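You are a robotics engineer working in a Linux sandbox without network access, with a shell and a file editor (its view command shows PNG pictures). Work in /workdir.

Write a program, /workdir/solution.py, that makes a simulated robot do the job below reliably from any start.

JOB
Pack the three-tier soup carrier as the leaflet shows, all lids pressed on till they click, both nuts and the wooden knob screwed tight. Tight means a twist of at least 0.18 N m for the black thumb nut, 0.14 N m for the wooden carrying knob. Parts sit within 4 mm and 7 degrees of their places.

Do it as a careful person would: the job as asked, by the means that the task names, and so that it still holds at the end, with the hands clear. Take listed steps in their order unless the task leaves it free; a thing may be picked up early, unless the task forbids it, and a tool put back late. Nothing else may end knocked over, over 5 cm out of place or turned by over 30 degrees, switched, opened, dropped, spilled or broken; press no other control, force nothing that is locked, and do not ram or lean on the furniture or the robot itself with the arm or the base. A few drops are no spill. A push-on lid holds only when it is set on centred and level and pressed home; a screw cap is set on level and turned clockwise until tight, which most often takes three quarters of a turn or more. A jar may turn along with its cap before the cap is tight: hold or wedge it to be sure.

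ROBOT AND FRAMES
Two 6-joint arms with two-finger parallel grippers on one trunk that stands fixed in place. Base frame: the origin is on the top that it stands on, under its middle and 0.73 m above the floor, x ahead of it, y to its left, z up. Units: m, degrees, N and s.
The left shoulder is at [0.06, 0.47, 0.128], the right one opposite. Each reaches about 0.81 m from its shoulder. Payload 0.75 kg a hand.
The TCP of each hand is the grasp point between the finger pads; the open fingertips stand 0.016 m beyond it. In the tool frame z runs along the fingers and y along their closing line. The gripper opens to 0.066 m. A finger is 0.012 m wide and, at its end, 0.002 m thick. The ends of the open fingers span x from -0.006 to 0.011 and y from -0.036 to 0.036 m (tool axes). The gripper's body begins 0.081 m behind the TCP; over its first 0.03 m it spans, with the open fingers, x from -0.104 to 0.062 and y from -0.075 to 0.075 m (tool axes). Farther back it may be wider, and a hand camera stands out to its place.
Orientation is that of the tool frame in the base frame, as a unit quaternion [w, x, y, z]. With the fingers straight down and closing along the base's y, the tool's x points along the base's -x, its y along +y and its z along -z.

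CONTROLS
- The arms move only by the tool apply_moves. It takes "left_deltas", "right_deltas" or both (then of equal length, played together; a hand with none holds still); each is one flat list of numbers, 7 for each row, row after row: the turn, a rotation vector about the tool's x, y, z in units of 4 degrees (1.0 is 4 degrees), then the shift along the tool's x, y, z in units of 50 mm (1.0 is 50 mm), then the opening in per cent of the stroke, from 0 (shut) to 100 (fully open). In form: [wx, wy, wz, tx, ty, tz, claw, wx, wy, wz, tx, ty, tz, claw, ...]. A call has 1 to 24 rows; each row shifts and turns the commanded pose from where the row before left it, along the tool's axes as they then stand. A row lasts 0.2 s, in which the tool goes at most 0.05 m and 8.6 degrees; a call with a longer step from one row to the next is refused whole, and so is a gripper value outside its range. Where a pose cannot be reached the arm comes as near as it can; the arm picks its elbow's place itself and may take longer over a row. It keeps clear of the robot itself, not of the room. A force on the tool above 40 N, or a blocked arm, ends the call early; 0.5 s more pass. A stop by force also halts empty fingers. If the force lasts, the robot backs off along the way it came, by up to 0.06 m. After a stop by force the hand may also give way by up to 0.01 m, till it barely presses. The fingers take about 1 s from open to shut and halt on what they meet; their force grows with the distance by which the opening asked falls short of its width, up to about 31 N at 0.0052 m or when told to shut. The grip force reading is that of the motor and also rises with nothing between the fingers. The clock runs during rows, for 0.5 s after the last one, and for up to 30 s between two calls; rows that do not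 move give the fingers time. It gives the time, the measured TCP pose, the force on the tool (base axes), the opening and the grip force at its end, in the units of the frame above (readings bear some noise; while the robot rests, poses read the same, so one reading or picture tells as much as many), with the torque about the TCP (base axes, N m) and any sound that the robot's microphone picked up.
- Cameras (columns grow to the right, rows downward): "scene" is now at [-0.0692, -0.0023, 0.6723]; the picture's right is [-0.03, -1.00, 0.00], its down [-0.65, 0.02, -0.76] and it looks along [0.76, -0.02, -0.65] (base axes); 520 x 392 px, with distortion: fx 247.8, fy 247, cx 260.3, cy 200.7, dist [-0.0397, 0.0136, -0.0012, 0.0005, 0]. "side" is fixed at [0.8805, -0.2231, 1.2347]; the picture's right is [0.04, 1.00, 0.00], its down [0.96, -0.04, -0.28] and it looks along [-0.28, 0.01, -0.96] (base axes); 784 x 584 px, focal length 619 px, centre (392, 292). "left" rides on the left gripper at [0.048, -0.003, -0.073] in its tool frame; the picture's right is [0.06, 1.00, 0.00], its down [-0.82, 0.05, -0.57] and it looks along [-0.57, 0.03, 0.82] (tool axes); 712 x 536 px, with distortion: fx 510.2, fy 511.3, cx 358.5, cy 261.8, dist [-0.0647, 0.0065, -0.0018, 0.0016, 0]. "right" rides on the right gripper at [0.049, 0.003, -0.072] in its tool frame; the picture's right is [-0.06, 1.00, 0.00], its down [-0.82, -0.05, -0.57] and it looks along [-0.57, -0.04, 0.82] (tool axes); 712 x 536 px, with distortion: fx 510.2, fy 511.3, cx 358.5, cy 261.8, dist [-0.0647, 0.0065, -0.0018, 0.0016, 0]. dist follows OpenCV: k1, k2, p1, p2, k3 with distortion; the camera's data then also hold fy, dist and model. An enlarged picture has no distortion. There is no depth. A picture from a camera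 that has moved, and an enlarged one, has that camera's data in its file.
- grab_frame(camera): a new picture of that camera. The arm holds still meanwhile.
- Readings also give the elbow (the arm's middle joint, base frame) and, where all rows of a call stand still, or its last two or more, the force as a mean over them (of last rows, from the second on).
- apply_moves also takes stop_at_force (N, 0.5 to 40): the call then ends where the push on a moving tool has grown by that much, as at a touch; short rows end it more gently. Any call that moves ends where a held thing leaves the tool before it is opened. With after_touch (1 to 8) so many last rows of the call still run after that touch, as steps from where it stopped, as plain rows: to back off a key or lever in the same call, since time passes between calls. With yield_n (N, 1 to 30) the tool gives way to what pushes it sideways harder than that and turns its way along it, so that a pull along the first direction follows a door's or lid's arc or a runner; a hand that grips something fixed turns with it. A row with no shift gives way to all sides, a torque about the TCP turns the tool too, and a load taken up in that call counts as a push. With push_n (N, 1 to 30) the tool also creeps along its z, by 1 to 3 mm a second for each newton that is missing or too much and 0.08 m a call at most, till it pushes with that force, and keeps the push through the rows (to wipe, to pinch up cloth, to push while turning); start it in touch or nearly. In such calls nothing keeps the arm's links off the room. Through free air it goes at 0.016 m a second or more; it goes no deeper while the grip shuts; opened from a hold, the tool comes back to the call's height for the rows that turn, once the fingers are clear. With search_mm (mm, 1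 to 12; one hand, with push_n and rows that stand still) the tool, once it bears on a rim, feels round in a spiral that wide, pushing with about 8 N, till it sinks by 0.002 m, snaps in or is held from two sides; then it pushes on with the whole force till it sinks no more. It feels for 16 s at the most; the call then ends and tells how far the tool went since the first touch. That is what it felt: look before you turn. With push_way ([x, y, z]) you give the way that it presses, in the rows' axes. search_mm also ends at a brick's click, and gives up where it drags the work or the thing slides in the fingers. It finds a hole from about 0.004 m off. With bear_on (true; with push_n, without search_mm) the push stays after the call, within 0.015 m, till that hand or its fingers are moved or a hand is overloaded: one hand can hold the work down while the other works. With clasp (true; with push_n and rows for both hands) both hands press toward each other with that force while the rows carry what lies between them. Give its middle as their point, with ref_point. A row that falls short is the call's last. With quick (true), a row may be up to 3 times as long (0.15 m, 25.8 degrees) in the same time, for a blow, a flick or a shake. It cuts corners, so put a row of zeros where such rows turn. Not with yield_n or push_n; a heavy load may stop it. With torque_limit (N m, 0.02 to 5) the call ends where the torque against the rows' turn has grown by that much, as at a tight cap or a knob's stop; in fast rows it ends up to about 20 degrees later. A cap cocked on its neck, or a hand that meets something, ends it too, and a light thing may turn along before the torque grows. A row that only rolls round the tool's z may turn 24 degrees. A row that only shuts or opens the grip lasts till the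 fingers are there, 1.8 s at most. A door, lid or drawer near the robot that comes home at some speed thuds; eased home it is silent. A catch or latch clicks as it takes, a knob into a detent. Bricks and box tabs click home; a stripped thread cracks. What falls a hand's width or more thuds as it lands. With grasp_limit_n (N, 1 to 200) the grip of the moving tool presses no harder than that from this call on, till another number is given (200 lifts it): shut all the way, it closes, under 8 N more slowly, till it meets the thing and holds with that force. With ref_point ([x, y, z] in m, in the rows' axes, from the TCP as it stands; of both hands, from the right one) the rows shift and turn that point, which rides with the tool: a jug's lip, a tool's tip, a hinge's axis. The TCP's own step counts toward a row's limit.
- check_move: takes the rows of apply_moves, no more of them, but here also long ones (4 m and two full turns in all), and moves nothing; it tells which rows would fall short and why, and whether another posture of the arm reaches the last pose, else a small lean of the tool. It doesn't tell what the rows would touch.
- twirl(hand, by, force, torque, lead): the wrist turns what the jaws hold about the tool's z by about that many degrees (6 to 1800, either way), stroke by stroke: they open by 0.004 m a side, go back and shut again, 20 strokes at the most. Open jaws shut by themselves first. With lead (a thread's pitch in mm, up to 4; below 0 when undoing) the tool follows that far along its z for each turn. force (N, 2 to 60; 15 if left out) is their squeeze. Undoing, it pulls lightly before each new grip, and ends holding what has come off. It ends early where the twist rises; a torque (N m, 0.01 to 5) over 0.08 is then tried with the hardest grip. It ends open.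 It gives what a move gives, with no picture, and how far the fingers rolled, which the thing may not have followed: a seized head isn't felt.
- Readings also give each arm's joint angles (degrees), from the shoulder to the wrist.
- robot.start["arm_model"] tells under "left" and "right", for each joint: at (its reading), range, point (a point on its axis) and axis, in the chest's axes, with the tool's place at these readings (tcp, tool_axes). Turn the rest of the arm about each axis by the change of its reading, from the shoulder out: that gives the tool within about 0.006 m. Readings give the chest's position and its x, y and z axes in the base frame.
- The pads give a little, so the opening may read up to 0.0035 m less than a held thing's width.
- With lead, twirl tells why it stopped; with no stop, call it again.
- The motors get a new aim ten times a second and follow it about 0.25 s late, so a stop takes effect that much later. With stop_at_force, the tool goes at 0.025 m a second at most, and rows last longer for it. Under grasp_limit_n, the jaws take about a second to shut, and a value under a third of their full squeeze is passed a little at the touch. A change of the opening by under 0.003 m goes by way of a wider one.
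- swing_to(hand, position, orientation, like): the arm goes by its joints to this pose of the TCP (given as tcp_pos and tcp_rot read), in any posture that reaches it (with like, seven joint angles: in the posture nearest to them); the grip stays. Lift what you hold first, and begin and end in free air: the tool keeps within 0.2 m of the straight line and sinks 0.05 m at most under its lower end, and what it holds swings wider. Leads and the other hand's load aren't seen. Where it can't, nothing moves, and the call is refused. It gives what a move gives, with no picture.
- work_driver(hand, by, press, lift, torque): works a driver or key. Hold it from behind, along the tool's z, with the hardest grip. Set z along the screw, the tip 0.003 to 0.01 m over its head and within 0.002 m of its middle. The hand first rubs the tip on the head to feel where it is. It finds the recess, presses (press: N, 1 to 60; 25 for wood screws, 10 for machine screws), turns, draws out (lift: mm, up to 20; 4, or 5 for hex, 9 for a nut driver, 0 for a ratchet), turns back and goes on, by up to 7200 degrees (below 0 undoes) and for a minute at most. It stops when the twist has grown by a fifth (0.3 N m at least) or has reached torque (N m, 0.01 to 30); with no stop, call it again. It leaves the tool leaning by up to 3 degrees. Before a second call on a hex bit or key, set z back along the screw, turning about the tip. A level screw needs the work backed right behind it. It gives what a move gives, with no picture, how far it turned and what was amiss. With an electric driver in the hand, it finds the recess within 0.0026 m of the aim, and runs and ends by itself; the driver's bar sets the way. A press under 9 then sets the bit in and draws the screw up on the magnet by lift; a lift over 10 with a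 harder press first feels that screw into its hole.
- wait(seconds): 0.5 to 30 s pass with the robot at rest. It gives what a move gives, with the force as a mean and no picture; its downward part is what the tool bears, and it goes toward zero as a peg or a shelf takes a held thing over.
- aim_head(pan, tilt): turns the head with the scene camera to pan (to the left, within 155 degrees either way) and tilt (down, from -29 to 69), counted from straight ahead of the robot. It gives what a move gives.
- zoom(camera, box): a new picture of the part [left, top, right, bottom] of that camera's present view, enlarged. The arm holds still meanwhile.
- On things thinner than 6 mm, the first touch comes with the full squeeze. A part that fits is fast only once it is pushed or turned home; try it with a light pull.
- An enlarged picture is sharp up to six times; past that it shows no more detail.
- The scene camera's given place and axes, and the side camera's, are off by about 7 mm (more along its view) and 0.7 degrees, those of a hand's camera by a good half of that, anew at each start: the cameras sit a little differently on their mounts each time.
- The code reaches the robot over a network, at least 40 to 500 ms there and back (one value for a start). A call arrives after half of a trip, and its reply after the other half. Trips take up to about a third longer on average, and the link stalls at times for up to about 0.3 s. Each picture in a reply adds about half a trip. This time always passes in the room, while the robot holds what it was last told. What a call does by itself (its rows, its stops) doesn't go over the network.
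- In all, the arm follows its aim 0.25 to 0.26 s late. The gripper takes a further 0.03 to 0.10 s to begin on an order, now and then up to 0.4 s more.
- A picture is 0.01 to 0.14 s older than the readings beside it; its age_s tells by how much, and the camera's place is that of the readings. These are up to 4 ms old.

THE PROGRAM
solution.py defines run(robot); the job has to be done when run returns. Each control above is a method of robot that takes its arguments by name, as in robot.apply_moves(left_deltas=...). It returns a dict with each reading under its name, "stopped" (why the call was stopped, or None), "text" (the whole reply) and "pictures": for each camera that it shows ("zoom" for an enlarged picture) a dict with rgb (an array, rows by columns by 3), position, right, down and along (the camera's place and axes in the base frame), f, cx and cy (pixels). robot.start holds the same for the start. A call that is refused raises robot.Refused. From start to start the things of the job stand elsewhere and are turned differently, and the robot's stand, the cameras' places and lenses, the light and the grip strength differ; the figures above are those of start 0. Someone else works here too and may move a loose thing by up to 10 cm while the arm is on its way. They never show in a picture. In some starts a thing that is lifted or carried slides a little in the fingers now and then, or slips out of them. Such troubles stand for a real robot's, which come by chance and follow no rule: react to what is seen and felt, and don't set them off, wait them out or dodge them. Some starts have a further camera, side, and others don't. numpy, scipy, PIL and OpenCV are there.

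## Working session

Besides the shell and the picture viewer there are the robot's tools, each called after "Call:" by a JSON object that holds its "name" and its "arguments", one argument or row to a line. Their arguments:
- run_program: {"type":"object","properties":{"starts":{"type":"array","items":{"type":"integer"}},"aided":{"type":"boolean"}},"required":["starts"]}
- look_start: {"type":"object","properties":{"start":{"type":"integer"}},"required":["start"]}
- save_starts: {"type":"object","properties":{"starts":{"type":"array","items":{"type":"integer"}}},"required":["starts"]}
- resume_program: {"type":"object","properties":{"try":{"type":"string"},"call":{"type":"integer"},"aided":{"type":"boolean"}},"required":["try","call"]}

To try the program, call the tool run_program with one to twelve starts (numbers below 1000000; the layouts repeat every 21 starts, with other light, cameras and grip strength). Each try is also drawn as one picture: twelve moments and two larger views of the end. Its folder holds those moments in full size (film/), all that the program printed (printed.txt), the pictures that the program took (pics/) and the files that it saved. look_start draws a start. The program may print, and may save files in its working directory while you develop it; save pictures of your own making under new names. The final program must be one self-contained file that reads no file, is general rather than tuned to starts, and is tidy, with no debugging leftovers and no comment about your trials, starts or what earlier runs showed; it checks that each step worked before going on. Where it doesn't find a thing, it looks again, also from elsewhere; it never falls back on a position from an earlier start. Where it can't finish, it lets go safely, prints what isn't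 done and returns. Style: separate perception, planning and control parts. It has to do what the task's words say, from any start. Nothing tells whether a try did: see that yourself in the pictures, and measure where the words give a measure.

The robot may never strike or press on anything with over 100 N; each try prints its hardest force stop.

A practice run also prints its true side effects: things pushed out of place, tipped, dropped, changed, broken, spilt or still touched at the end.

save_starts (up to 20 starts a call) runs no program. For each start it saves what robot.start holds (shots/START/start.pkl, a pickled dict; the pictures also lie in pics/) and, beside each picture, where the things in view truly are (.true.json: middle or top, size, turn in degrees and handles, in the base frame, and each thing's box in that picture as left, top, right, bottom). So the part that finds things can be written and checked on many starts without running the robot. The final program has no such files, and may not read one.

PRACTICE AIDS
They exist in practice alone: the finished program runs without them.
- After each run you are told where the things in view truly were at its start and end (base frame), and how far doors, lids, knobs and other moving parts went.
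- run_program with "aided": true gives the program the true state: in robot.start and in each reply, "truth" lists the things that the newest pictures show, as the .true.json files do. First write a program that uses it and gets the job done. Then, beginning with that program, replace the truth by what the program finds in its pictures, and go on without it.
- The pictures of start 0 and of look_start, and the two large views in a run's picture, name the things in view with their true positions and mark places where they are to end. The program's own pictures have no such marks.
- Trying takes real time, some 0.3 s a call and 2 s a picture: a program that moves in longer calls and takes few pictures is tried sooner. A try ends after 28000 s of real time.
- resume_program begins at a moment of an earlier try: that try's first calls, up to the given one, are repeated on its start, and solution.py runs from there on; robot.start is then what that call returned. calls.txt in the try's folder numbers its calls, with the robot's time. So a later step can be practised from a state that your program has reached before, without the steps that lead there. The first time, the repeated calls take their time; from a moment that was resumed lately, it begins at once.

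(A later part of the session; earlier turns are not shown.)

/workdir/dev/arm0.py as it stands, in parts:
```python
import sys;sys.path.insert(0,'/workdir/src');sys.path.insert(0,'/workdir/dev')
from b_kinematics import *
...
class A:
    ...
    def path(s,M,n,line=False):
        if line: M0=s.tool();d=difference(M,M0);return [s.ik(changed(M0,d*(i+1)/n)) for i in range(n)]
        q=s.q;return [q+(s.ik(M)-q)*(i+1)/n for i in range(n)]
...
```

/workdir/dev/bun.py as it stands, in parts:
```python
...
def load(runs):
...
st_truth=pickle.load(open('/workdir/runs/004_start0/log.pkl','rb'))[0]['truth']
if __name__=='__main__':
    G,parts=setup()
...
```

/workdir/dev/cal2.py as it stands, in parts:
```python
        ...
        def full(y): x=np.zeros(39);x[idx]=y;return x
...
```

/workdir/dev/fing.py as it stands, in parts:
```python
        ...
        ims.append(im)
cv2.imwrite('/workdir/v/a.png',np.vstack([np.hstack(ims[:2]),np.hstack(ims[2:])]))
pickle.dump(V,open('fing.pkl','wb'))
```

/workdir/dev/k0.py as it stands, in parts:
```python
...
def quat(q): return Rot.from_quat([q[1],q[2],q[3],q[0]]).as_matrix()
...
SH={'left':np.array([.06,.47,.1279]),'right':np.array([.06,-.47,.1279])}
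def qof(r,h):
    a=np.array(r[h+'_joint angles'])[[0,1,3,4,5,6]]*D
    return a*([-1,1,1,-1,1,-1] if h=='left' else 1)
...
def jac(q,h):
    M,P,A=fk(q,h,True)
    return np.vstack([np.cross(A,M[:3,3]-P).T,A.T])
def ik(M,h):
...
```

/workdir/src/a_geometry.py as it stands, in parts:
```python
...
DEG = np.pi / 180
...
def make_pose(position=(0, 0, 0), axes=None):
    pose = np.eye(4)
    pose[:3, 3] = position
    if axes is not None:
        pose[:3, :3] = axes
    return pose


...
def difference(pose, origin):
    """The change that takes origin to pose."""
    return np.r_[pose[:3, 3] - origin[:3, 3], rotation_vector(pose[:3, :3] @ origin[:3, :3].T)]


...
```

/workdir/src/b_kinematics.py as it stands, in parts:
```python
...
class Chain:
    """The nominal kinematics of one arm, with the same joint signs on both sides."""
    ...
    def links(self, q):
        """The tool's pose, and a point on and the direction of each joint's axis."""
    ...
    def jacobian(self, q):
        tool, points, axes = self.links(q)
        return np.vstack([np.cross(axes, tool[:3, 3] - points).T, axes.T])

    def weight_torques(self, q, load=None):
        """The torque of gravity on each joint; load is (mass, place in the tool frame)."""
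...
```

Call:
{"name": "run_program", "arguments": {
  "starts": [0,1,2,3,7,8,9,10,11,13]
}}

```text
start 0: the program ran to its end; ended at 170 s after 131 calls; force stops 0; side effects: none; picture: runs/009_start0/film.png
truly, at the start (base frame, m): carrier frame middle [0.51, -0.05, 0.093], turned 90.0 degrees; blue tin middle [0.445, -0.41, 0.034], turned 90.0 degrees; green tin middle [0.63, -0.45, 0.034], turned -112.0 degrees; red soup tin middle [0.372, 0.348, 0.034], turned -65.0 degrees; mini roll middle [0.371, -0.11, 0.015], turned -133.0 degrees; mini roll middle [0.441, -0.202, 0.024], turned 17.0 degrees; mini roll middle [0.715, -0.258, 0.015], turned 21.0 degrees; mini roll middle [0.326, -0.276, 0.015], turned 127.0 degrees; chutney pot middle [0.582, -0.276, 0.024], turned -179.0 degrees; oil phial middle [0.667, 0.199, 0.028], turned 148.0 degrees; chutney pot middle [0.555, -0.204, 0.024], turned 90.0 degrees; oil phial middle [0.505, 0.239, 0.028], turned 171.0 degrees; carrier yoke middle [0.467, 0.143, 0.026], turned 180.0 degrees; carrier spoon middle [0.544, 0.217, 0.083], turned 90.0 degrees; chutney lid middle [0.664, -0.118, 0.008], turned 25.0 degrees; chutney lid middle [0.64, -0.203, 0.017], turned 90.0 degrees
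truly, at the end (base frame, m): carrier frame middle [0.51, -0.05, 0.093], turned 90.0 degrees; blue tin middle [0.445, -0.41, 0.034], turned 90.0 degrees; green tin middle [0.63, -0.45, 0.034], turned -112.0 degrees; red soup tin middle [0.372, 0.348, 0.034], turned -65.0 degrees; mini roll middle [0.371, -0.11, 0.015], turned -133.0 degrees; mini roll middle [0.441, -0.202, 0.024], turned 17.0 degrees; mini roll middle [0.715, -0.258, 0.015], turned 21.0 degrees; mini roll middle [0.326, -0.276, 0.015], turned 127.0 degrees; chutney pot middle [0.582, -0.276, 0.024], turned -179.0 degrees; oil phial middle [0.667, 0.199, 0.028], turned 148.0 degrees; chutney pot middle [0.555, -0.204, 0.024], turned 90.0 degrees; oil phial middle [0.505, 0.239, 0.028], turned 171.0 degrees; carrier yoke middle [0.467, 0.143, 0.026], turned 180.0 degrees; carrier spoon middle [0.544, 0.217, 0.083], turned 90.0 degrees; chutney lid middle [0.664, -0.118, 0.008], turned 25.0 degrees; chutney lid middle [0.64, -0.203, 0.017], turned 90.0 degrees
swing left STOP stopped (left hand): the arm was blocked; the commanded pose is now the measured one

start 1: the program ran to its end; ended at 147 s after 131 calls; force stops 0; side effects: none; picture: runs/009_start1/film.png
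truly, at the start (base frame, m): carrier frame middle [0.457, -0.067, 0.093], turned 88.0 degrees; blue tin middle [0.358, -0.437, 0.034], turned 163.0 degrees; green tin middle [0.561, -0.42, 0.034], turned 90.0 degrees; red soup tin middle [0.316, 0.367, 0.034], turned -119.0 degrees; mini roll middle [0.233, -0.304, 0.015], turned 171.0 degrees; mini roll middle [0.433, -0.231, 0.024], turned 28.0 degrees; mini roll middle [0.456, -0.316, 0.024], turned 93.0 degrees; mini roll middle [0.584, -0.096, 0.015], turned 2.0 degrees; chutney pot middle [0.661, -0.388, 0.02], turned -6.0 degrees; oil phial middle [0.589, 0.029, 0.019], turned -104.0 degrees; chutney pot middle [0.653, -0.071, 0.015], turned 102.0 degrees; oil phial middle [0.44, 0.32, 0.028], turned 115.0 degrees; carrier yoke middle [0.415, 0.105, 0.026], turned -180.0 degrees; carrier spoon middle [0.491, 0.18, 0.083], turned 90.0 degrees; chutney lid middle [0.568, -0.29, 0.017], turned 95.0 degrees; chutney lid middle [0.659, -0.147, 0.008], turned 1.0 degrees
truly, at the end (base frame, m): carrier frame middle [0.457, -0.067, 0.093], turned 88.0 degrees; blue tin middle [0.358, -0.437, 0.034], turned 163.0 degrees; green tin middle [0.561, -0.42, 0.034], turned 90.0 degrees; red soup tin middle [0.316, 0.367, 0.034], turned -119.0 degrees; mini roll middle [0.233, -0.304, 0.015], turned 171.0 degrees; mini roll middle [0.433, -0.231, 0.024], turned 28.0 degrees; mini roll middle [0.456, -0.316, 0.024], turned 93.0 degrees; mini roll middle [0.584, -0.096, 0.015], turned 2.0 degrees; chutney pot middle [0.661, -0.388, 0.02], turned -6.0 degrees; oil phial middle [0.589, 0.029, 0.019], turned -104.0 degrees; chutney pot middle [0.653, -0.071, 0.015], turned 102.0 degrees; oil phial middle [0.44, 0.32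, 0.028], turned 115.0 degrees; carrier yoke middle [0.415, 0.105, 0.026], turned -180.0 degrees; carrier spoon middle [0.491, 0.18, 0.083], turned 90.0 degrees; chutney lid middle [0.568, -0.29, 0.017], turned 95.0 degrees; chutney lid middle [0.659, -0.147, 0.008], turned 1.0 degrees
swing left STOP stopped (left hand): the arm was blocked; the commanded pose is now the measured one

start 2: the program ran to its end; ended at 147 s after 131 calls; force stops 0; side effects: none; picture: runs/009_start2/film.png
truly, at the start (base frame, m): carrier frame middle [0.42, -0.007, 0.093], turned -165.0 degrees; blue tin middle [0.37, -0.437, 0.034], turned -88.0 degrees; green tin middle [0.604, -0.408, 0.034], turned -60.0 degrees; red soup tin middle [0.321, 0.367, 0.034], turned 57.0 degrees; mini roll middle [0.237, -0.258, 0.015], turned 40.0 degrees; mini roll middle [0.389, -0.315, 0.024], turned -89.0 degrees; mini roll middle [0.529, -0.247, 0.024], turned 54.0 degrees; mini roll middle [0.459, -0.251, 0.024], turned 125.0 degrees; chutney pot middle [0.613, -0.229, 0.024], turned -132.0 degrees; oil phial middle [0.619, 0.19, 0.028], turned -131.0 degrees; chutney pot middle [0.441, -0.158, 0.024], turned -178.0 degrees; oil phial middle [0.509, 0.393, 0.028], turned 168.0 degrees; carrier yoke middle [0.415, 0.155, 0.026], turned 180.0 degrees; carrier spoon middle [0.492, 0.23, 0.083], turned 90.0 degrees; chutney lid middle [0.583, 0.058, 0.008], turned -91.0 degrees; chutney lid middle [0.63, -0.07, 0.008], turned -169.0 degrees
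truly, at the end (base frame, m): carrier frame middle [0.42, -0.007, 0.093], turned -165.0 degrees; blue tin middle [0.37, -0.437, 0.034], turned -88.0 degrees; green tin middle [0.604, -0.408, 0.034], turned -60.0 degrees; red soup tin middle [0.321, 0.367, 0.034], turned 57.0 degrees; mini roll middle [0.237, -0.258, 0.015], turned 40.0 degrees; mini roll middle [0.389, -0.315, 0.024], turned -89.0 degrees; mini roll middle [0.529, -0.247, 0.024], turned 54.0 degrees; mini roll middle [0.459, -0.251, 0.024], turned 125.0 degrees; chutney pot middle [0.613, -0.229, 0.024], turned -132.0 degrees; oil phial middle [0.619, 0.19, 0.028], turned -131.0 degrees; chutney pot middle [0.441, -0.158, 0.024], turned -178.0 degrees; oil phial middle [0.509, 0.393, 0.028], turned 168.0 degrees; carrier yoke middle [0.415, 0.155, 0.026], turned 180.0 degrees; carrier spoon middle [0.492, 0.23, 0.083], turned 90.0 degrees; chutney lid middle [0.583, 0.058, 0.008], turned -91.0 degrees; chutney lid middle [0.63, -0.07, 0.008], turned -169.0 degrees

start 3: the program ran to its end; ended at 33 s after 41 calls; force stops 1, the hardest at 40 N; side effects: none; picture: runs/009_start3/film.png
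truly, at the start (base frame, m): carrier frame middle [0.51, -0.05, 0.093], turned 90.0 degrees; blue tin middle [0.385, -0.475, 0.034], turned 102.0 degrees; green tin middle [0.634, -0.449, 0.034], turned -107.0 degrees; red soup tin middle [0.347, 0.279, 0.032], turned 175.0 degrees; mini roll middle [0.34, -0.316, 0.015], turned 170.0 degrees; mini roll middle [0.381, -0.181, 0.024], turned 131.0 degrees; mini roll middle [0.431, -0.33, 0.024], turned -81.0 degrees; mini roll middle [0.474, -0.205, 0.024], turned 90.0 degrees; chutney pot middle [0.54, -0.18, 0.024], turned 34.0 degrees; oil phial middle [0.387, -0.118, 0.019], turned -29.0 degrees; chutney pot middle [0.674, -0.018, 0.015], turned -67.0 degrees; oil phial middle [0.509, 0.281, 0.028], turned 9.0 degrees; carrier yoke middle [0.466, 0.113, 0.026], turned -179.0 degrees; carrier spoon middle [0.541, 0.19, 0.083], turned 91.0 degrees; chutney lid middle [0.64, -0.273, 0.017], turned 90.0 degrees; chutney lid middle [0.633, -0.192, 0.017], turned 78.0 degrees
truly, at the end (base frame, m): carrier frame middle [0.51, -0.05, 0.093], turned 90.0 degrees; blue tin middle [0.385, -0.475, 0.034], turned 102.0 degrees; green tin middle [0.634, -0.449, 0.034], turned -107.0 degrees; red soup tin middle [0.347, 0.279, 0.032], turned 175.0 degrees; mini roll middle [0.34, -0.316, 0.015], turned 170.0 degrees; mini roll middle [0.381, -0.181, 0.024], turned 131.0 degrees; mini roll middle [0.431, -0.33, 0.024], turned -81.0 degrees; mini roll middle [0.474, -0.205, 0.024], turned 90.0 degrees; chutney pot middle [0.54, -0.18, 0.024], turned 34.0 degrees; oil phial middle [0.387, -0.118, 0.019], turned -29.0 degrees; chutney pot middle [0.674, -0.018, 0.015], turned -67.0 degrees; oil phial middle [0.509,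 0.281, 0.028], turned 9.0 degrees; carrier yoke middle [0.466, 0.113, 0.026], turned -179.0 degrees; carrier spoon middle [0.541, 0.19, 0.083], turned 91.0 degrees; chutney lid middle [0.64, -0.273, 0.017], turned 90.0 degrees; chutney lid middle [0.633, -0.192, 0.017], turned 78.0 degrees
go STOP stopped in row 4 (left hand): the arm was blocked; the commanded pose is now the measured one
go STOP stopped in row 4 (left hand): the force on the tool passed its limit at 40 N (the readings are from after the stop); the commanded pose is now the measured one

start 7: the program ran to its end; ended at 31 s after 41 calls; force stops 0; side effects: none; picture: runs/009_start7/film.png
truly, at the start (base frame, m): carrier frame middle [0.516, -0.037, 0.093], turned 96.0 degrees; blue tin middle [0.445, -0.41, 0.034], turned 90.0 degrees; green tin middle [0.645, -0.452, 0.034], turned -24.0 degrees; red soup tin middle [0.445, 0.308, 0.034], turned 90.0 degrees; mini roll middle [0.347, -0.309, 0.018], turned -180.0 degrees; mini roll middle [0.402, -0.205, 0.024], turned 90.0 degrees; mini roll middle [0.537, -0.286, 0.024], turned 178.0 degrees; mini roll middle [0.605, -0.284, 0.024], turned -123.0 degrees; chutney pot middle [0.306, -0.428, 0.015], turned -22.0 degrees; oil phial middle [0.492, 0.145, 0.028], turned -98.0 degrees; chutney pot middle [0.537, -0.184, 0.024], turned 170.0 degrees; oil phial middle [0.272, 0.238, 0.019], turned 136.0 degrees; carrier yoke middle [0.465, 0.105, 0.026], turned -180.0 degrees; carrier spoon middle [0.541, 0.18, 0.083], turned 90.0 degrees; chutney lid middle [0.699, -0.105, 0.008], turned 105.0 degrees; chutney lid middle [0.671, -0.018, 0.008], turned 138.0 degrees
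truly, at the end (base frame, m): carrier frame middle [0.516, -0.037, 0.093], turned 96.0 degrees; blue tin middle [0.445, -0.41, 0.034], turned 90.0 degrees; green tin middle [0.645, -0.452, 0.034], turned -24.0 degrees; red soup tin middle [0.445, 0.308, 0.034], turned 90.0 degrees; mini roll middle [0.347, -0.309, 0.018], turned -180.0 degrees; mini roll middle [0.402, -0.205, 0.024], turned 90.0 degrees; mini roll middle [0.537, -0.286, 0.024], turned 178.0 degrees; mini roll middle [0.605, -0.284, 0.024], turned -123.0 degrees; chutney pot middle [0.306, -0.428, 0.015], turned -22.0 degrees; oil phial middle [0.492, 0.145, 0.028], turned -98.0 degrees; chutney pot middle [0.537, -0.184, 0.024], turned 170.0 degrees; oil phial middle [0.272, 0.238, 0.019], turned 136.0 degrees; carrier yoke middle [0.465, 0.105, 0.026], turned -180.0 degrees; carrier spoon middle [0.541, 0.18, 0.083], turned 90.0 degrees; chutney lid middle [0.699, -0.105, 0.008], turned 105.0 degrees; chutney lid middle [0.671, -0.018, 0.008], turned 138.0 degrees

start 8: the program ran to its end; ended at 31 s after 41 calls; force stops 1, the hardest at 40 N; side effects: none; picture: runs/009_start8/film.png
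truly, at the start (base frame, m): carrier frame middle [0.51, -0.05, 0.093], turned 90.0 degrees; blue tin middle [0.405, -0.498, 0.034], turned 87.0 degrees; green tin middle [0.63, -0.427, 0.034], turned 17.0 degrees; red soup tin middle [0.394, 0.317, 0.034], turned 75.0 degrees; mini roll middle [0.452, -0.366, 0.024], turned -123.0 degrees; mini roll middle [0.402, -0.205, 0.024], turned 90.0 degrees; mini roll middle [0.247, -0.339, 0.015], turned -119.0 degrees; mini roll middle [0.66, -0.081, 0.015], turned -49.0 degrees; chutney pot middle [0.379, -0.127, 0.015], turned 41.0 degrees; oil phial middle [0.693, 0.211, 0.028], turned 171.0 degrees; chutney pot middle [0.594, -0.24, 0.024], turned -128.0 degrees; oil phial middle [0.719, 0.25, 0.01], turned -95.0 degrees; carrier yoke middle [0.475, 0.105, 0.026], turned 157.0 degrees; carrier spoon middle [0.541, 0.18, 0.083], turned 90.0 degrees; chutney lid middle [0.491, -0.21, 0.017], turned -2.0 degrees; chutney lid middle [0.655, -0.157, 0.013], turned -177.0 degrees
truly, at the end (base frame, m): carrier frame middle [0.51, -0.05, 0.093], turned 90.0 degrees; blue tin middle [0.405, -0.498, 0.034], turned 87.0 degrees; green tin middle [0.63, -0.427, 0.034], turned 17.0 degrees; red soup tin middle [0.394, 0.317, 0.034], turned 75.0 degrees; mini roll middle [0.452, -0.366, 0.024], turned -123.0 degrees; mini roll middle [0.402, -0.205, 0.024], turned 90.0 degrees; mini roll middle [0.247, -0.339, 0.015], turned -119.0 degrees; mini roll middle [0.66, -0.081, 0.015], turned -49.0 degrees; chutney pot middle [0.379, -0.127, 0.015], turned 41.0 degrees; oil phial middle [0.693, 0.211, 0.028], turned 171.0 degrees; chutney pot middle [0.594, -0.24, 0.024], turned -128.0 degrees; oil phial middle [0.719, 0.25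, 0.01], turned -95.0 degrees; carrier yoke middle [0.475, 0.105, 0.026], turned 157.0 degrees; carrier spoon middle [0.541, 0.18, 0.083], turned 90.0 degrees; chutney lid middle [0.491, -0.21, 0.017], turned -2.0 degrees; chutney lid middle [0.655, -0.157, 0.013], turned -177.0 degrees
go STOP stopped in row 3 (left hand): the arm was blocked; the commanded pose is now the measured one
go STOP stopped in row 3 (left hand): the force on the tool passed its limit at 40 N (the readings are from after the stop); the commanded pose is now the measured one

start 9: the program ran to its end; ended at 33 s after 41 calls; force stops 0; side effects: none; picture: runs/009_start9/film.png
truly, at the start (base frame, m): carrier frame middle [0.52, 0.012, 0.093], turned 90.0 degrees; blue tin middle [0.348, -0.362, 0.032], turned 156.0 degrees; green tin middle [0.655, -0.427, 0.034], turned -178.0 degrees; red soup tin middle [0.377, 0.387, 0.034], turned 83.0 degrees; mini roll middle [0.402, -0.221, 0.024], turned 90.0 degrees; mini roll middle [0.383, -0.026, 0.015], turned 169.0 degrees; mini roll middle [0.476, -0.237, 0.024], turned 95.0 degrees; mini roll middle [0.679, -0.036, 0.015], turned -129.0 degrees; chutney pot middle [0.507, -0.437, 0.024], turned 49.0 degrees; oil phial middle [0.686, 0.033, 0.019], turned 146.0 degrees; chutney pot middle [0.549, -0.179, 0.024], turned -65.0 degrees; oil phial middle [0.505, 0.218, 0.028], turned 95.0 degrees; carrier yoke middle [0.465, 0.155, 0.026], turned -180.0 degrees; carrier spoon middle [0.541, 0.23, 0.083], turned 90.0 degrees; chutney lid middle [0.702, -0.287, 0.015], turned 165.0 degrees; chutney lid middle [0.482, -0.136, 0.017], turned -176.0 degrees
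truly, at the end (base frame, m): carrier frame middle [0.52, 0.012, 0.093], turned 90.0 degrees; blue tin middle [0.348, -0.362, 0.032], turned 156.0 degrees; green tin middle [0.655, -0.427, 0.034], turned -178.0 degrees; red soup tin middle [0.377, 0.387, 0.034], turned 83.0 degrees; mini roll middle [0.402, -0.221, 0.024], turned 90.0 degrees; mini roll middle [0.383, -0.026, 0.015], turned 169.0 degrees; mini roll middle [0.476, -0.237, 0.024], turned 95.0 degrees; mini roll middle [0.679, -0.036, 0.015], turned -129.0 degrees; chutney pot middle [0.507, -0.437, 0.024], turned 49.0 degrees; oil phial middle [0.686, 0.033, 0.019], turned 146.0 degrees; chutney pot middle [0.549, -0.179, 0.024], turned -65.0 degrees; oil phial middle [0.505, 0.218, 0.028], turned 95.0 degrees; carrier yoke middle [0.465, 0.155, 0.026], turned -180.0 degrees; carrier spoon middle [0.541, 0.23, 0.083], turned 90.0 degrees; chutney lid middle [0.702, -0.287, 0.015], turned 165.0 degrees; chutney lid middle [0.482, -0.136, 0.017], turned -176.0 degrees

start 10: the program ran to its end; ended at 31 s after 41 calls; force stops 0; side effects: none; picture: runs/009_start10/film.png
truly, at the start (base frame, m): carrier frame middle [0.519, -0.05, 0.093], turned -5.0 degrees; blue tin middle [0.447, -0.468, 0.034], turned 41.0 degrees; green tin middle [0.65, -0.496, 0.034], turned 177.0 degrees; red soup tin middle [0.391, 0.34, 0.034], turned -100.0 degrees; mini roll middle [0.391, -0.211, 0.024], turned 166.0 degrees; mini roll middle [0.383, -0.027, 0.015], turned 36.0 degrees; mini roll middle [0.467, -0.208, 0.024], turned 176.0 degrees; mini roll middle [0.247, -0.32, 0.015], turned 23.0 degrees; chutney pot middle [0.581, -0.289, 0.024], turned -27.0 degrees; oil phial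 middle [0.367, -0.093, 0.019], turned 141.0 degrees; chutney pot middle [0.705, -0.321, 0.021], turned 75.0 degrees; oil phial middle [0.373, 0.213, 0.028], turned 84.0 degrees; carrier yoke middle [0.465, 0.105, 0.026], turned -180.0 degrees; carrier spoon middle [0.541, 0.18, 0.083], turned 90.0 degrees; chutney lid middle [0.677, -0.009, 0.008], turned 106.0 degrees; chutney lid middle [0.676, -0.248, 0.017], turned 143.0 degrees
truly, at the end (base frame, m): carrier frame middle [0.519, -0.05, 0.093], turned -5.0 degrees; blue tin middle [0.447, -0.468, 0.034], turned 41.0 degrees; green tin middle [0.65, -0.496, 0.034], turned 177.0 degrees; red soup tin middle [0.391, 0.34, 0.034], turned -100.0 degrees; mini roll middle [0.391, -0.211, 0.024], turned 166.0 degrees; mini roll middle [0.383, -0.027, 0.015], turned 36.0 degrees; mini roll middle [0.467, -0.208, 0.024], turned 176.0 degrees; mini roll middle [0.247, -0.32, 0.015], turned 23.0 degrees; chutney pot middle [0.581, -0.289, 0.024], turned -27.0 degrees; oil phial middle [0.367, -0.093, 0.019], turned 141.0 degrees; chutney pot middle [0.705, -0.321, 0.021], turned 75.0 degrees; oil phial middle [0.373, 0.213, 0.028], turned 84.0 degrees; carrier yoke middle [0.465, 0.105, 0.026], turned -180.0 degrees; carrier spoon middle [0.541, 0.18, 0.083], turned 90.0 degrees; chutney lid middle [0.677, -0.009, 0.008], turned 106.0 degrees; chutney lid middle [0.676, -0.248, 0.017], turned 143.0 degrees
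swing left STOP stopped (left hand): the arm was blocked; the commanded pose is now the measured one

start 11: the program ran to its end; ended at 31 s after 41 calls; force stops 0; side effects: none; picture: runs/009_start11/film.png
truly, at the start (base frame, m): carrier frame middle [0.51, 0.05, 0.093], turned 90.0 degrees; blue tin middle [0.45, -0.336, 0.034], turned 90.0 degrees; green tin middle [0.674, -0.387, 0.034], turned 93.0 degrees; red soup tin middle [0.396, 0.463, 0.034], turned 4.0 degrees; mini roll middle [0.379, 0.015, 0.015], turned 42.0 degrees; mini roll middle [0.392, -0.131, 0.024], turned -129.0 degrees; mini roll middle [0.254, -0.179, 0.015], turned 150.0 degrees; mini roll middle [0.48, -0.131, 0.024], turned 90.0 degrees; chutney pot middle [0.561, -0.198, 0.024], turned 90.0 degrees; oil phial middle [0.585, 0.194, 0.028], turned 74.0 degrees; chutney pot middle [0.561, -0.13, 0.024], turned 90.0 degrees; oil phial middle [0.345, 0.253, 0.01], turned 88.0 degrees; carrier yoke middle [0.465, 0.205, 0.026], turned -180.0 degrees; carrier spoon middle [0.541, 0.28, 0.083], turned 90.0 degrees; chutney lid middle [0.641, -0.16, 0.017], turned 74.0 degrees; chutney lid middle [0.488, -0.204, 0.017], turned 32.0 degrees
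truly, at the end (base frame, m): carrier frame middle [0.51, 0.05, 0.093], turned 90.0 degrees; blue tin middle [0.45, -0.336, 0.034], turned 90.0 degrees; green tin middle [0.674, -0.387, 0.034], turned 93.0 degrees; red soup tin middle [0.396, 0.463, 0.034], turned 4.0 degrees; mini roll middle [0.379, 0.015, 0.015], turned 42.0 degrees; mini roll middle [0.392, -0.131, 0.024], turned -129.0 degrees; mini roll middle [0.254, -0.179, 0.015], turned 150.0 degrees; mini roll middle [0.48, -0.131, 0.024], turned 90.0 degrees; chutney pot middle [0.561, -0.198, 0.024], turned 90.0 degrees; oil phial middle [0.585, 0.194, 0.028], turned 74.0 degrees; chutney pot middle [0.561, -0.13, 0.024], turned 90.0 degrees; oil phial middle [0.345, 0.253, 0.01], turned 88.0 degrees; carrier yoke middle [0.465, 0.205, 0.026], turned -180.0 degrees; carrier spoon middle [0.541, 0.28, 0.083], turned 90.0 degrees; chutney lid middle [0.641, -0.16, 0.017], turned 74.0 degrees; chutney lid middle [0.488, -0.204, 0.017], turned 32.0 degrees

start 13: the program ran to its end; ended at 37 s after 41 calls; force stops 0; side effects: none; picture: runs/009_start13/film.png
truly, at the start (base frame, m): carrier frame middle [0.411, -0.037, 0.093], turned -92.0 degrees; blue tin middle [0.36, -0.485, 0.034], turned -35.0 degrees; green tin middle [0.598, -0.481, 0.034], turned 170.0 degrees; red soup tin middle [0.327, 0.349, 0.034], turned -149.0 degrees; mini roll middle [0.273, -0.325, 0.015], turned 100.0 degrees; mini roll middle [0.382, -0.287, 0.024], turned -28.0 degrees; mini roll middle [0.597, -0.214, 0.024], turned 132.0 degrees; mini roll middle [0.498, -0.224, 0.024], turned 131.0 degrees; chutney pot middle [0.633, -0.07, 0.015], turned -80.0 degrees; oil phial middle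 [0.532, 0.196, 0.028], turned 19.0 degrees; chutney pot middle [0.625, -0.138, 0.015], turned -169.0 degrees; oil phial middle [0.246, 0.198, 0.019], turned 153.0 degrees; carrier yoke middle [0.466, 0.103, 0.026], turned 9.0 degrees; carrier spoon middle [0.491, 0.18, 0.083], turned 90.0 degrees; chutney lid middle [0.65, -0.363, 0.016], turned 0.0 degrees; chutney lid middle [0.557, -0.02, 0.008], turned 88.0 degrees
truly, at the end (base frame, m): carrier frame middle [0.411, -0.037, 0.093], turned -92.0 degrees; blue tin middle [0.36, -0.485, 0.034], turned -35.0 degrees; green tin middle [0.598, -0.481, 0.034], turned 170.0 degrees; red soup tin middle [0.327, 0.349, 0.034], turned -149.0 degrees; mini roll middle [0.273, -0.325, 0.015], turned 100.0 degrees; mini roll middle [0.382, -0.287, 0.024], turned -28.0 degrees; mini roll middle [0.597, -0.214, 0.024], turned 132.0 degrees; mini roll middle [0.498, -0.224, 0.024], turned 131.0 degrees; chutney pot middle [0.633, -0.07, 0.015], turned -80.0 degrees; oil phial middle [0.532, 0.196, 0.028], turned 19.0 degrees; chutney pot middle [0.625, -0.138, 0.015], turned -169.0 degrees; oil phial middle [0.246, 0.198, 0.019], turned 153.0 degrees; carrier yoke middle [0.466, 0.103, 0.026], turned 9.0 degrees; carrier spoon middle [0.491, 0.18, 0.083], turned 90.0 degrees; chutney lid middle [0.65, -0.363, 0.016], turned 0.0 degrees; chutney lid middle [0.557, -0.02, 0.008], turned 88.0 degrees
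```

```bash
ls /workdir/runs
```

```text
002_start0
003_start0
004_start0
004_start7
005_start0
006_start0
007_start0
007_start7
009_start0
009_start1
009_start10
009_start11
009_start13
009_start2
009_start3
009_start7
009_start8
009_start9
```

```bash
cd /workdir; cat > /tmp/a.py <<'E'
import sys;sys.path.insert(0,'dev')
import k0,pickle,numpy as np
np.set_printoptions(precision=1,suppress=True,linewidth=200)
for s in(0,1,10,3,8):
    st,log=pickle.load(open(f'runs/009_start{s}/log.pkl','rb'));prev=st
    for i,l in enumerate(log):
        r=l['r']
        if r['stopped']: print(s,i,l['tag'],prev['clock'],r['clock'],'from',k0.qof(prev,'left')/k0.D,'at',k0.qof(r,'left')/k0.D,'to',k0.ik(l['cmd']['left'],'left')/k0.D,r['left_tcp_pos'],r['left_ft_force'],r['stopped'][:60])
        if 'clock' in r: prev=r
print(log[1]['r']['text']);print(log[1]['r'].keys());print({k:v for k,v in log[-1]['r']['pictures']['right'].items() if k!='rgb'})
E
python3 /tmp/a.py; cat runs/009_start3/calls.txt | cut -c1-100 | head -30
```

```text
0 1 swing left 1.3 3.6 from [-52.4  18.4  66.6  -0.1  96.  -52.1] at [-21.8 -35.  114.   -0.   87.9  -2.4] to [-20.2 -38.9 116.6  -0.   87.4   0. ] [0.261, 0.3898, 0.2704] [-3.0, 2.3, -6.2] stopped (left hand): the arm was blocked; the commanded pose
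1 1 swing left 1.1 3.2 from [-52.1  17.1  68.3  -0.   95.3 -51.8] at [-22.4 -33.9 113.    0.3  88.   -4.2] to [-20.2 -38.9 116.6  -0.   87.4   0. ] [0.265, 0.3867, 0.2722] [-1.0, 2.8, -3.3] stopped (left hand): the arm was blocked; the commanded pose
10 1 swing left 1.2 3.3 from [-53.3  24.5  52.   -0.1 104.4 -53. ] at [-21.6 -35.4 113.8   0.2  88.4  -2.4] to [-20.2 -38.9 116.6  -0.   87.4   0. ] [0.2598, 0.3916, 0.2729] [-3.5, 1.6, -4.4] stopped (left hand): the arm was blocked; the commanded pose
3 9 go 5.0 7.0 from [-20.4 -38.4 116.7  -0.   87.5  -0.5] at [-25.1 -33.2 113.7   0.2  94.6  -0. ] to [-40.8 -21.6 106.1  -0.  110.5  -0. ] [0.2403, 0.3865, 0.2624] [3.8, -3.6, 5.5] stopped in row 4 (left hand): the arm was blocked; the comma
3 17 go 11.9 13.6 from [ 16.3 -23.2 110.  -16.3  88.3 -16.3] at [ 15.2 -10.   93.9 -15.6  85.6  -5.4] to [-5.1  5.4 79.8  0.  94.8 -0. ] [0.403, 0.508, 0.2766] [8.2, 1.8, 3.5] stopped in row 4 (left hand): the force on the tool passed i
8 9 go 4.8 6.5 from [-20.6 -38.5 116.6   0.2  87.7  -0.4] at [-22.7 -35.2 115.   -0.   92.3   0.2] to [-40.8 -21.6 106.1  -0.  110.5  -0. ] [0.2431, 0.3935, 0.2627] [3.2, -2.2, 3.1] stopped in row 3 (left hand): the arm was blocked; the comma
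8 17 go 11.1 12.3 from [ 19.2 -24.5 111.1 -19.   86.9 -13.2] at [ 19.  -21.4 107.4 -19.   86.2  -9.4] to [-5.1  5.4 79.8  0.  94.8 -0. ] [0.338, 0.497, 0.2628] [5.7, 1.8, 3.1] stopped in row 3 (left hand): the force on the tool passed i
clock: 2.9
left_tcp_pos: [0.2507, 0.399, 0.2682]
left_tcp_rot: [0.121, 0.173, 0.977, -0.02]
left_ft_force: [3.5, -2.7, 4.5]
left_ft_torque: [0.02, 0.24, 0.01]
left_opening: 0.066
left_gripper_force: 0.0
left_joint angles: [20.6, -38.2, 0.0, 116.5, -0.2, 87.7, 0.4]
left_elbow: [-0.0702, 0.5191, 0.4008]
right_tcp_pos: [0.2701, -0.1014, 0.2692]
right_tcp_rot: [-0.003, -0.003, 1.0, -0.007]
right_ft_force: [0.9, 1.6, 1.7]
right_ft_torque: [-0.06, 0.06, 0.01]
right_opening: 0.066
right_gripper_force: 0.0
right_joint angles: [60.3, 14.9, 0.0, 62.3, 0.0, 103.7, 60.0]
right_elbow: [0.1271, -0.3531, 0.403]
chest position: [-0.0001, -0.0001, 0.1282]
chest axes: [[1.0, 0.0001, 0.0], [-0.0001, 1.0, 0.0], [0.0, 0.0, 1.0]]
head pan, tilt: [-0.1, 47.9]
dict_keys(['stopped', 'text', 'clock', 'left_tcp_pos', 'left_tcp_rot', 'left_ft_force', 'left_ft_torque', 'left_opening', 'left_gripper_force', 'left_joint angles', 'left_elbow', 'right_tcp_pos', 'right_tcp_rot', 'right_ft_force', 'right_ft_torque', 'right_opening', 'right_gripper_force', 'right_joint angles', 'right_elbow', 'chest position', 'chest axes', 'head pan, tilt', 'pictures'])
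{'position': array([ 0.4, -0.5,  0.4]), 'right': array([-0.9,  0.3, -0.2]), 'down': array([0. , 0.5, 0.8]), 'along': array([ 0.3,  0.8, -0.5]), 'f': 510.2, 'cx': 358.5, 'cy': 261.8, 'fy': 511.3, 'dist': array([-0.1,  0. , -0. ,  0. ,  0. ]), 'model': 'radial', 'age_s': 0.024}
1 1.2 s aim_head
2 3.2 s swing_to
3 5.0 s swing_to
4 5.1 s grab_frame
5 5.2 s zoom
6 5.3 s zoom
7 5.5 s zoom
8 5.6 s zoom
9 5.7 s zoom
10 7.0 s apply_moves
11 8.1 s wait
12 8.2 s grab_frame
13 8.3 s grab_frame
14 10.8 s apply_moves
15 11.9 s wait
16 12.0 s grab_frame
17 12.1 s grab_frame
18 13.6 s apply_moves
19 14.7 s wait
20 14.8 s grab_frame
21 14.9 s grab_frame
22 17.6 s apply_moves
23 18.7 s wait
24 18.8 s grab_frame
25 18.9 s grab_frame
26 22.3 s apply_moves
27 23.4 s wait
28 23.4 s grab_frame
29 23.6 s grab_frame
30 25.0 s apply_moves
```

View /workdir/runs/009_start3/film.png

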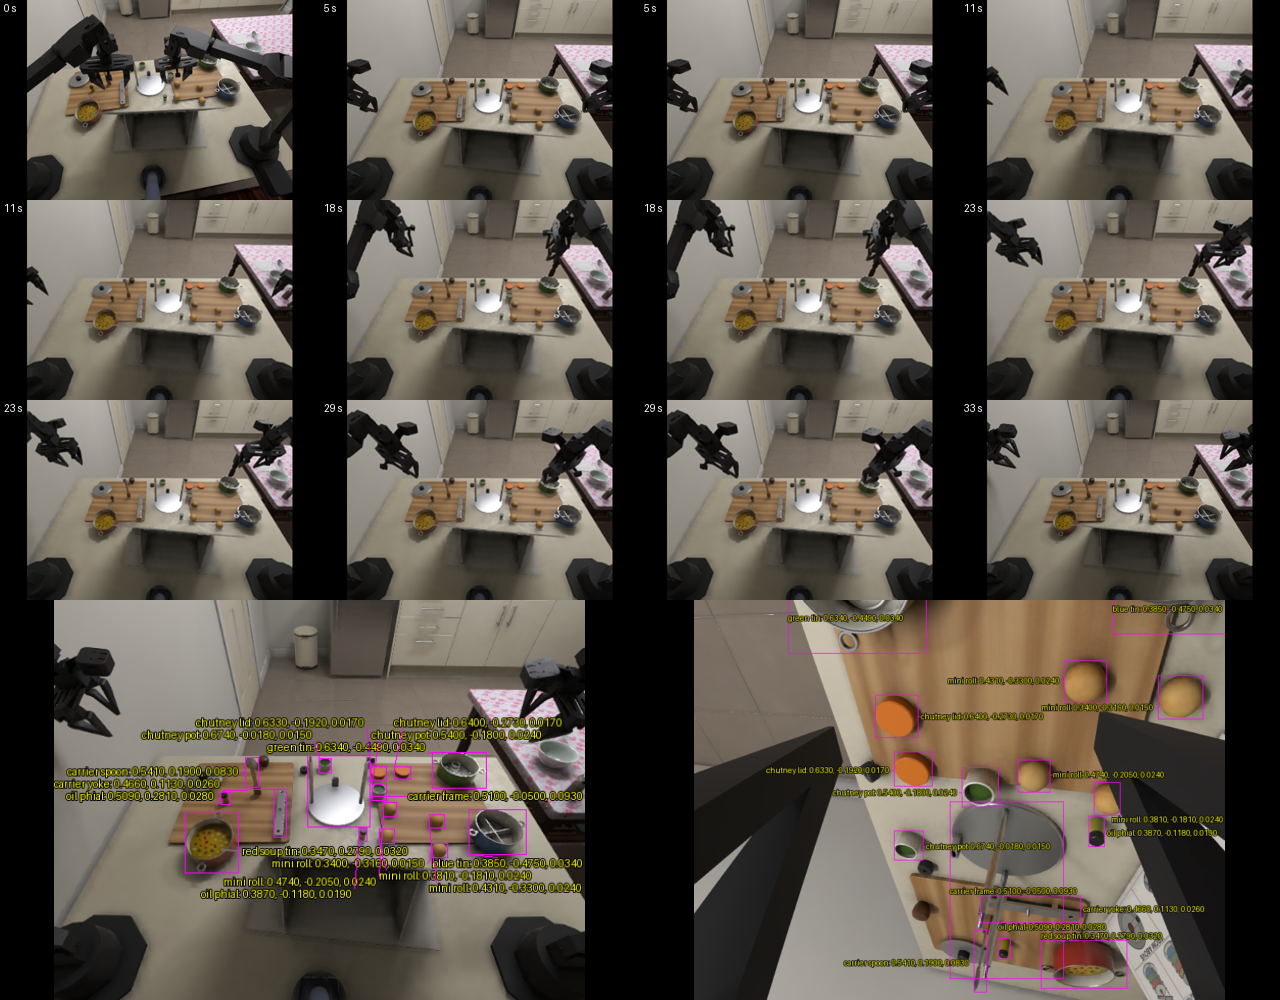

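```bash
cd /workdir; python3 -c "import matplotlib; print(matplotlib.__version__)"; cat > dev/stair.py <<'E'
import sys;sys.path.insert(0,'/workdir/dev');sys.path.insert(0,'/workdir/src')
from b_kinematics import *
import k0,pickle
np.set_printoptions(precision=2,suppress=True,linewidth=220)
def fq(r,h):
    c=Chain(k0.SH[h]);q=k0.qof(r,h);M=make_pose(r[h+'_tcp_pos'],k0.quat(r[h+'_tcp_rot']));w=np.array([10]*3+[.7]*3+[10]*3)
    T,P,A=c.links(q);Je=np.zeros((3,6));Je[:,:2]=np.cross(A[:2],P[2]-P[0]).T
    J=np.vstack([c.jacobian(q),Je])*w[:,None];return q+np.linalg.solve(J.T@J+np.eye(6),J.T@(np.r_[difference(M,T),r[h+'_elbow']-P[2]]*w))
if __name__=='__main__':
  W,H=300,200;im=np.full((H*6,W*6,3),255,'u1');row=0
  for s,h in((0,'left'),(0,'right'),(2,'right')):
    st,log=pickle.load(open(f'/workdir/runs/009_start{s}/log.pkl','rb'))
    L=[l for l in log if l['tag'] in('stair','rest')]
    q=np.array([fq(l['r'],h) for l in L]);qc=np.array([k0.ik(l['cmd'][h],h) for l in L]);tau=np.array([k0.jac(a,h).T@np.r_[l['r'][h+'_ft_force'],l['r'][h+'_ft_torque']] for a,l in zip(q,L)])
    print(s,h,qc[0]/DEG,Chain(k0.SH[h]).weight_torques(q[0]))
    for j in range(6):
        x=(qc[:,j]-qc[0,j])/DEG;a=abs(x).max()
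        for k,y in enumerate([(qc[:,j]-q[:,j])/DEG,tau[:,j]]):
            lo,hi=y.min(),y.max();P=np.c_[j*W+W/2+x/a*W*.45,(row+k)*H+H*.95-(y-lo)/(hi-lo)*H*.8].astype(int)
            cv2.polylines(im,[P],False,(200,100,0) if k==0 else (0,150,0))
            for p,l in zip(P,L): cv2.circle(im,p,2,(0,0,255) if l['tag']=='rest' else (0,0,0),-1)
            cv2.putText(im,f'{s}{h[0]} j{j+1} +-{a:.1f} {"lag" if k==0 else "tau"} {lo:.2f}..{hi:.2f}',(j*W+5,(row+k)*H+15),0,.5,0)
    row+=2
  cv2.imwrite('/workdir/v/a.png',im)
E
python3 dev/stair.py
```

```text
0 left [-6.65 27.07 63.76  0.   54.17 -0.  ] [ 0.    9.63  4.73 -0.01  0.43 -0.  ]
0 right [13.76 28.88 69.24 -0.   78.88 30.  ] [0.   8.94 4.37 0.06 0.12 0.  ]
2 right [13.76 28.88 69.24 -0.   78.88 30.  ] [0.   8.98 4.37 0.05 0.12 0.  ]Traceback (most recent call last):
  File "<string>", line 1, in <module>
    import matplotlib; print(matplotlib.__version__)
    ^^^^^^^^^^^^^^^^^
ModuleNotFoundError: No module named 'matplotlib'
```

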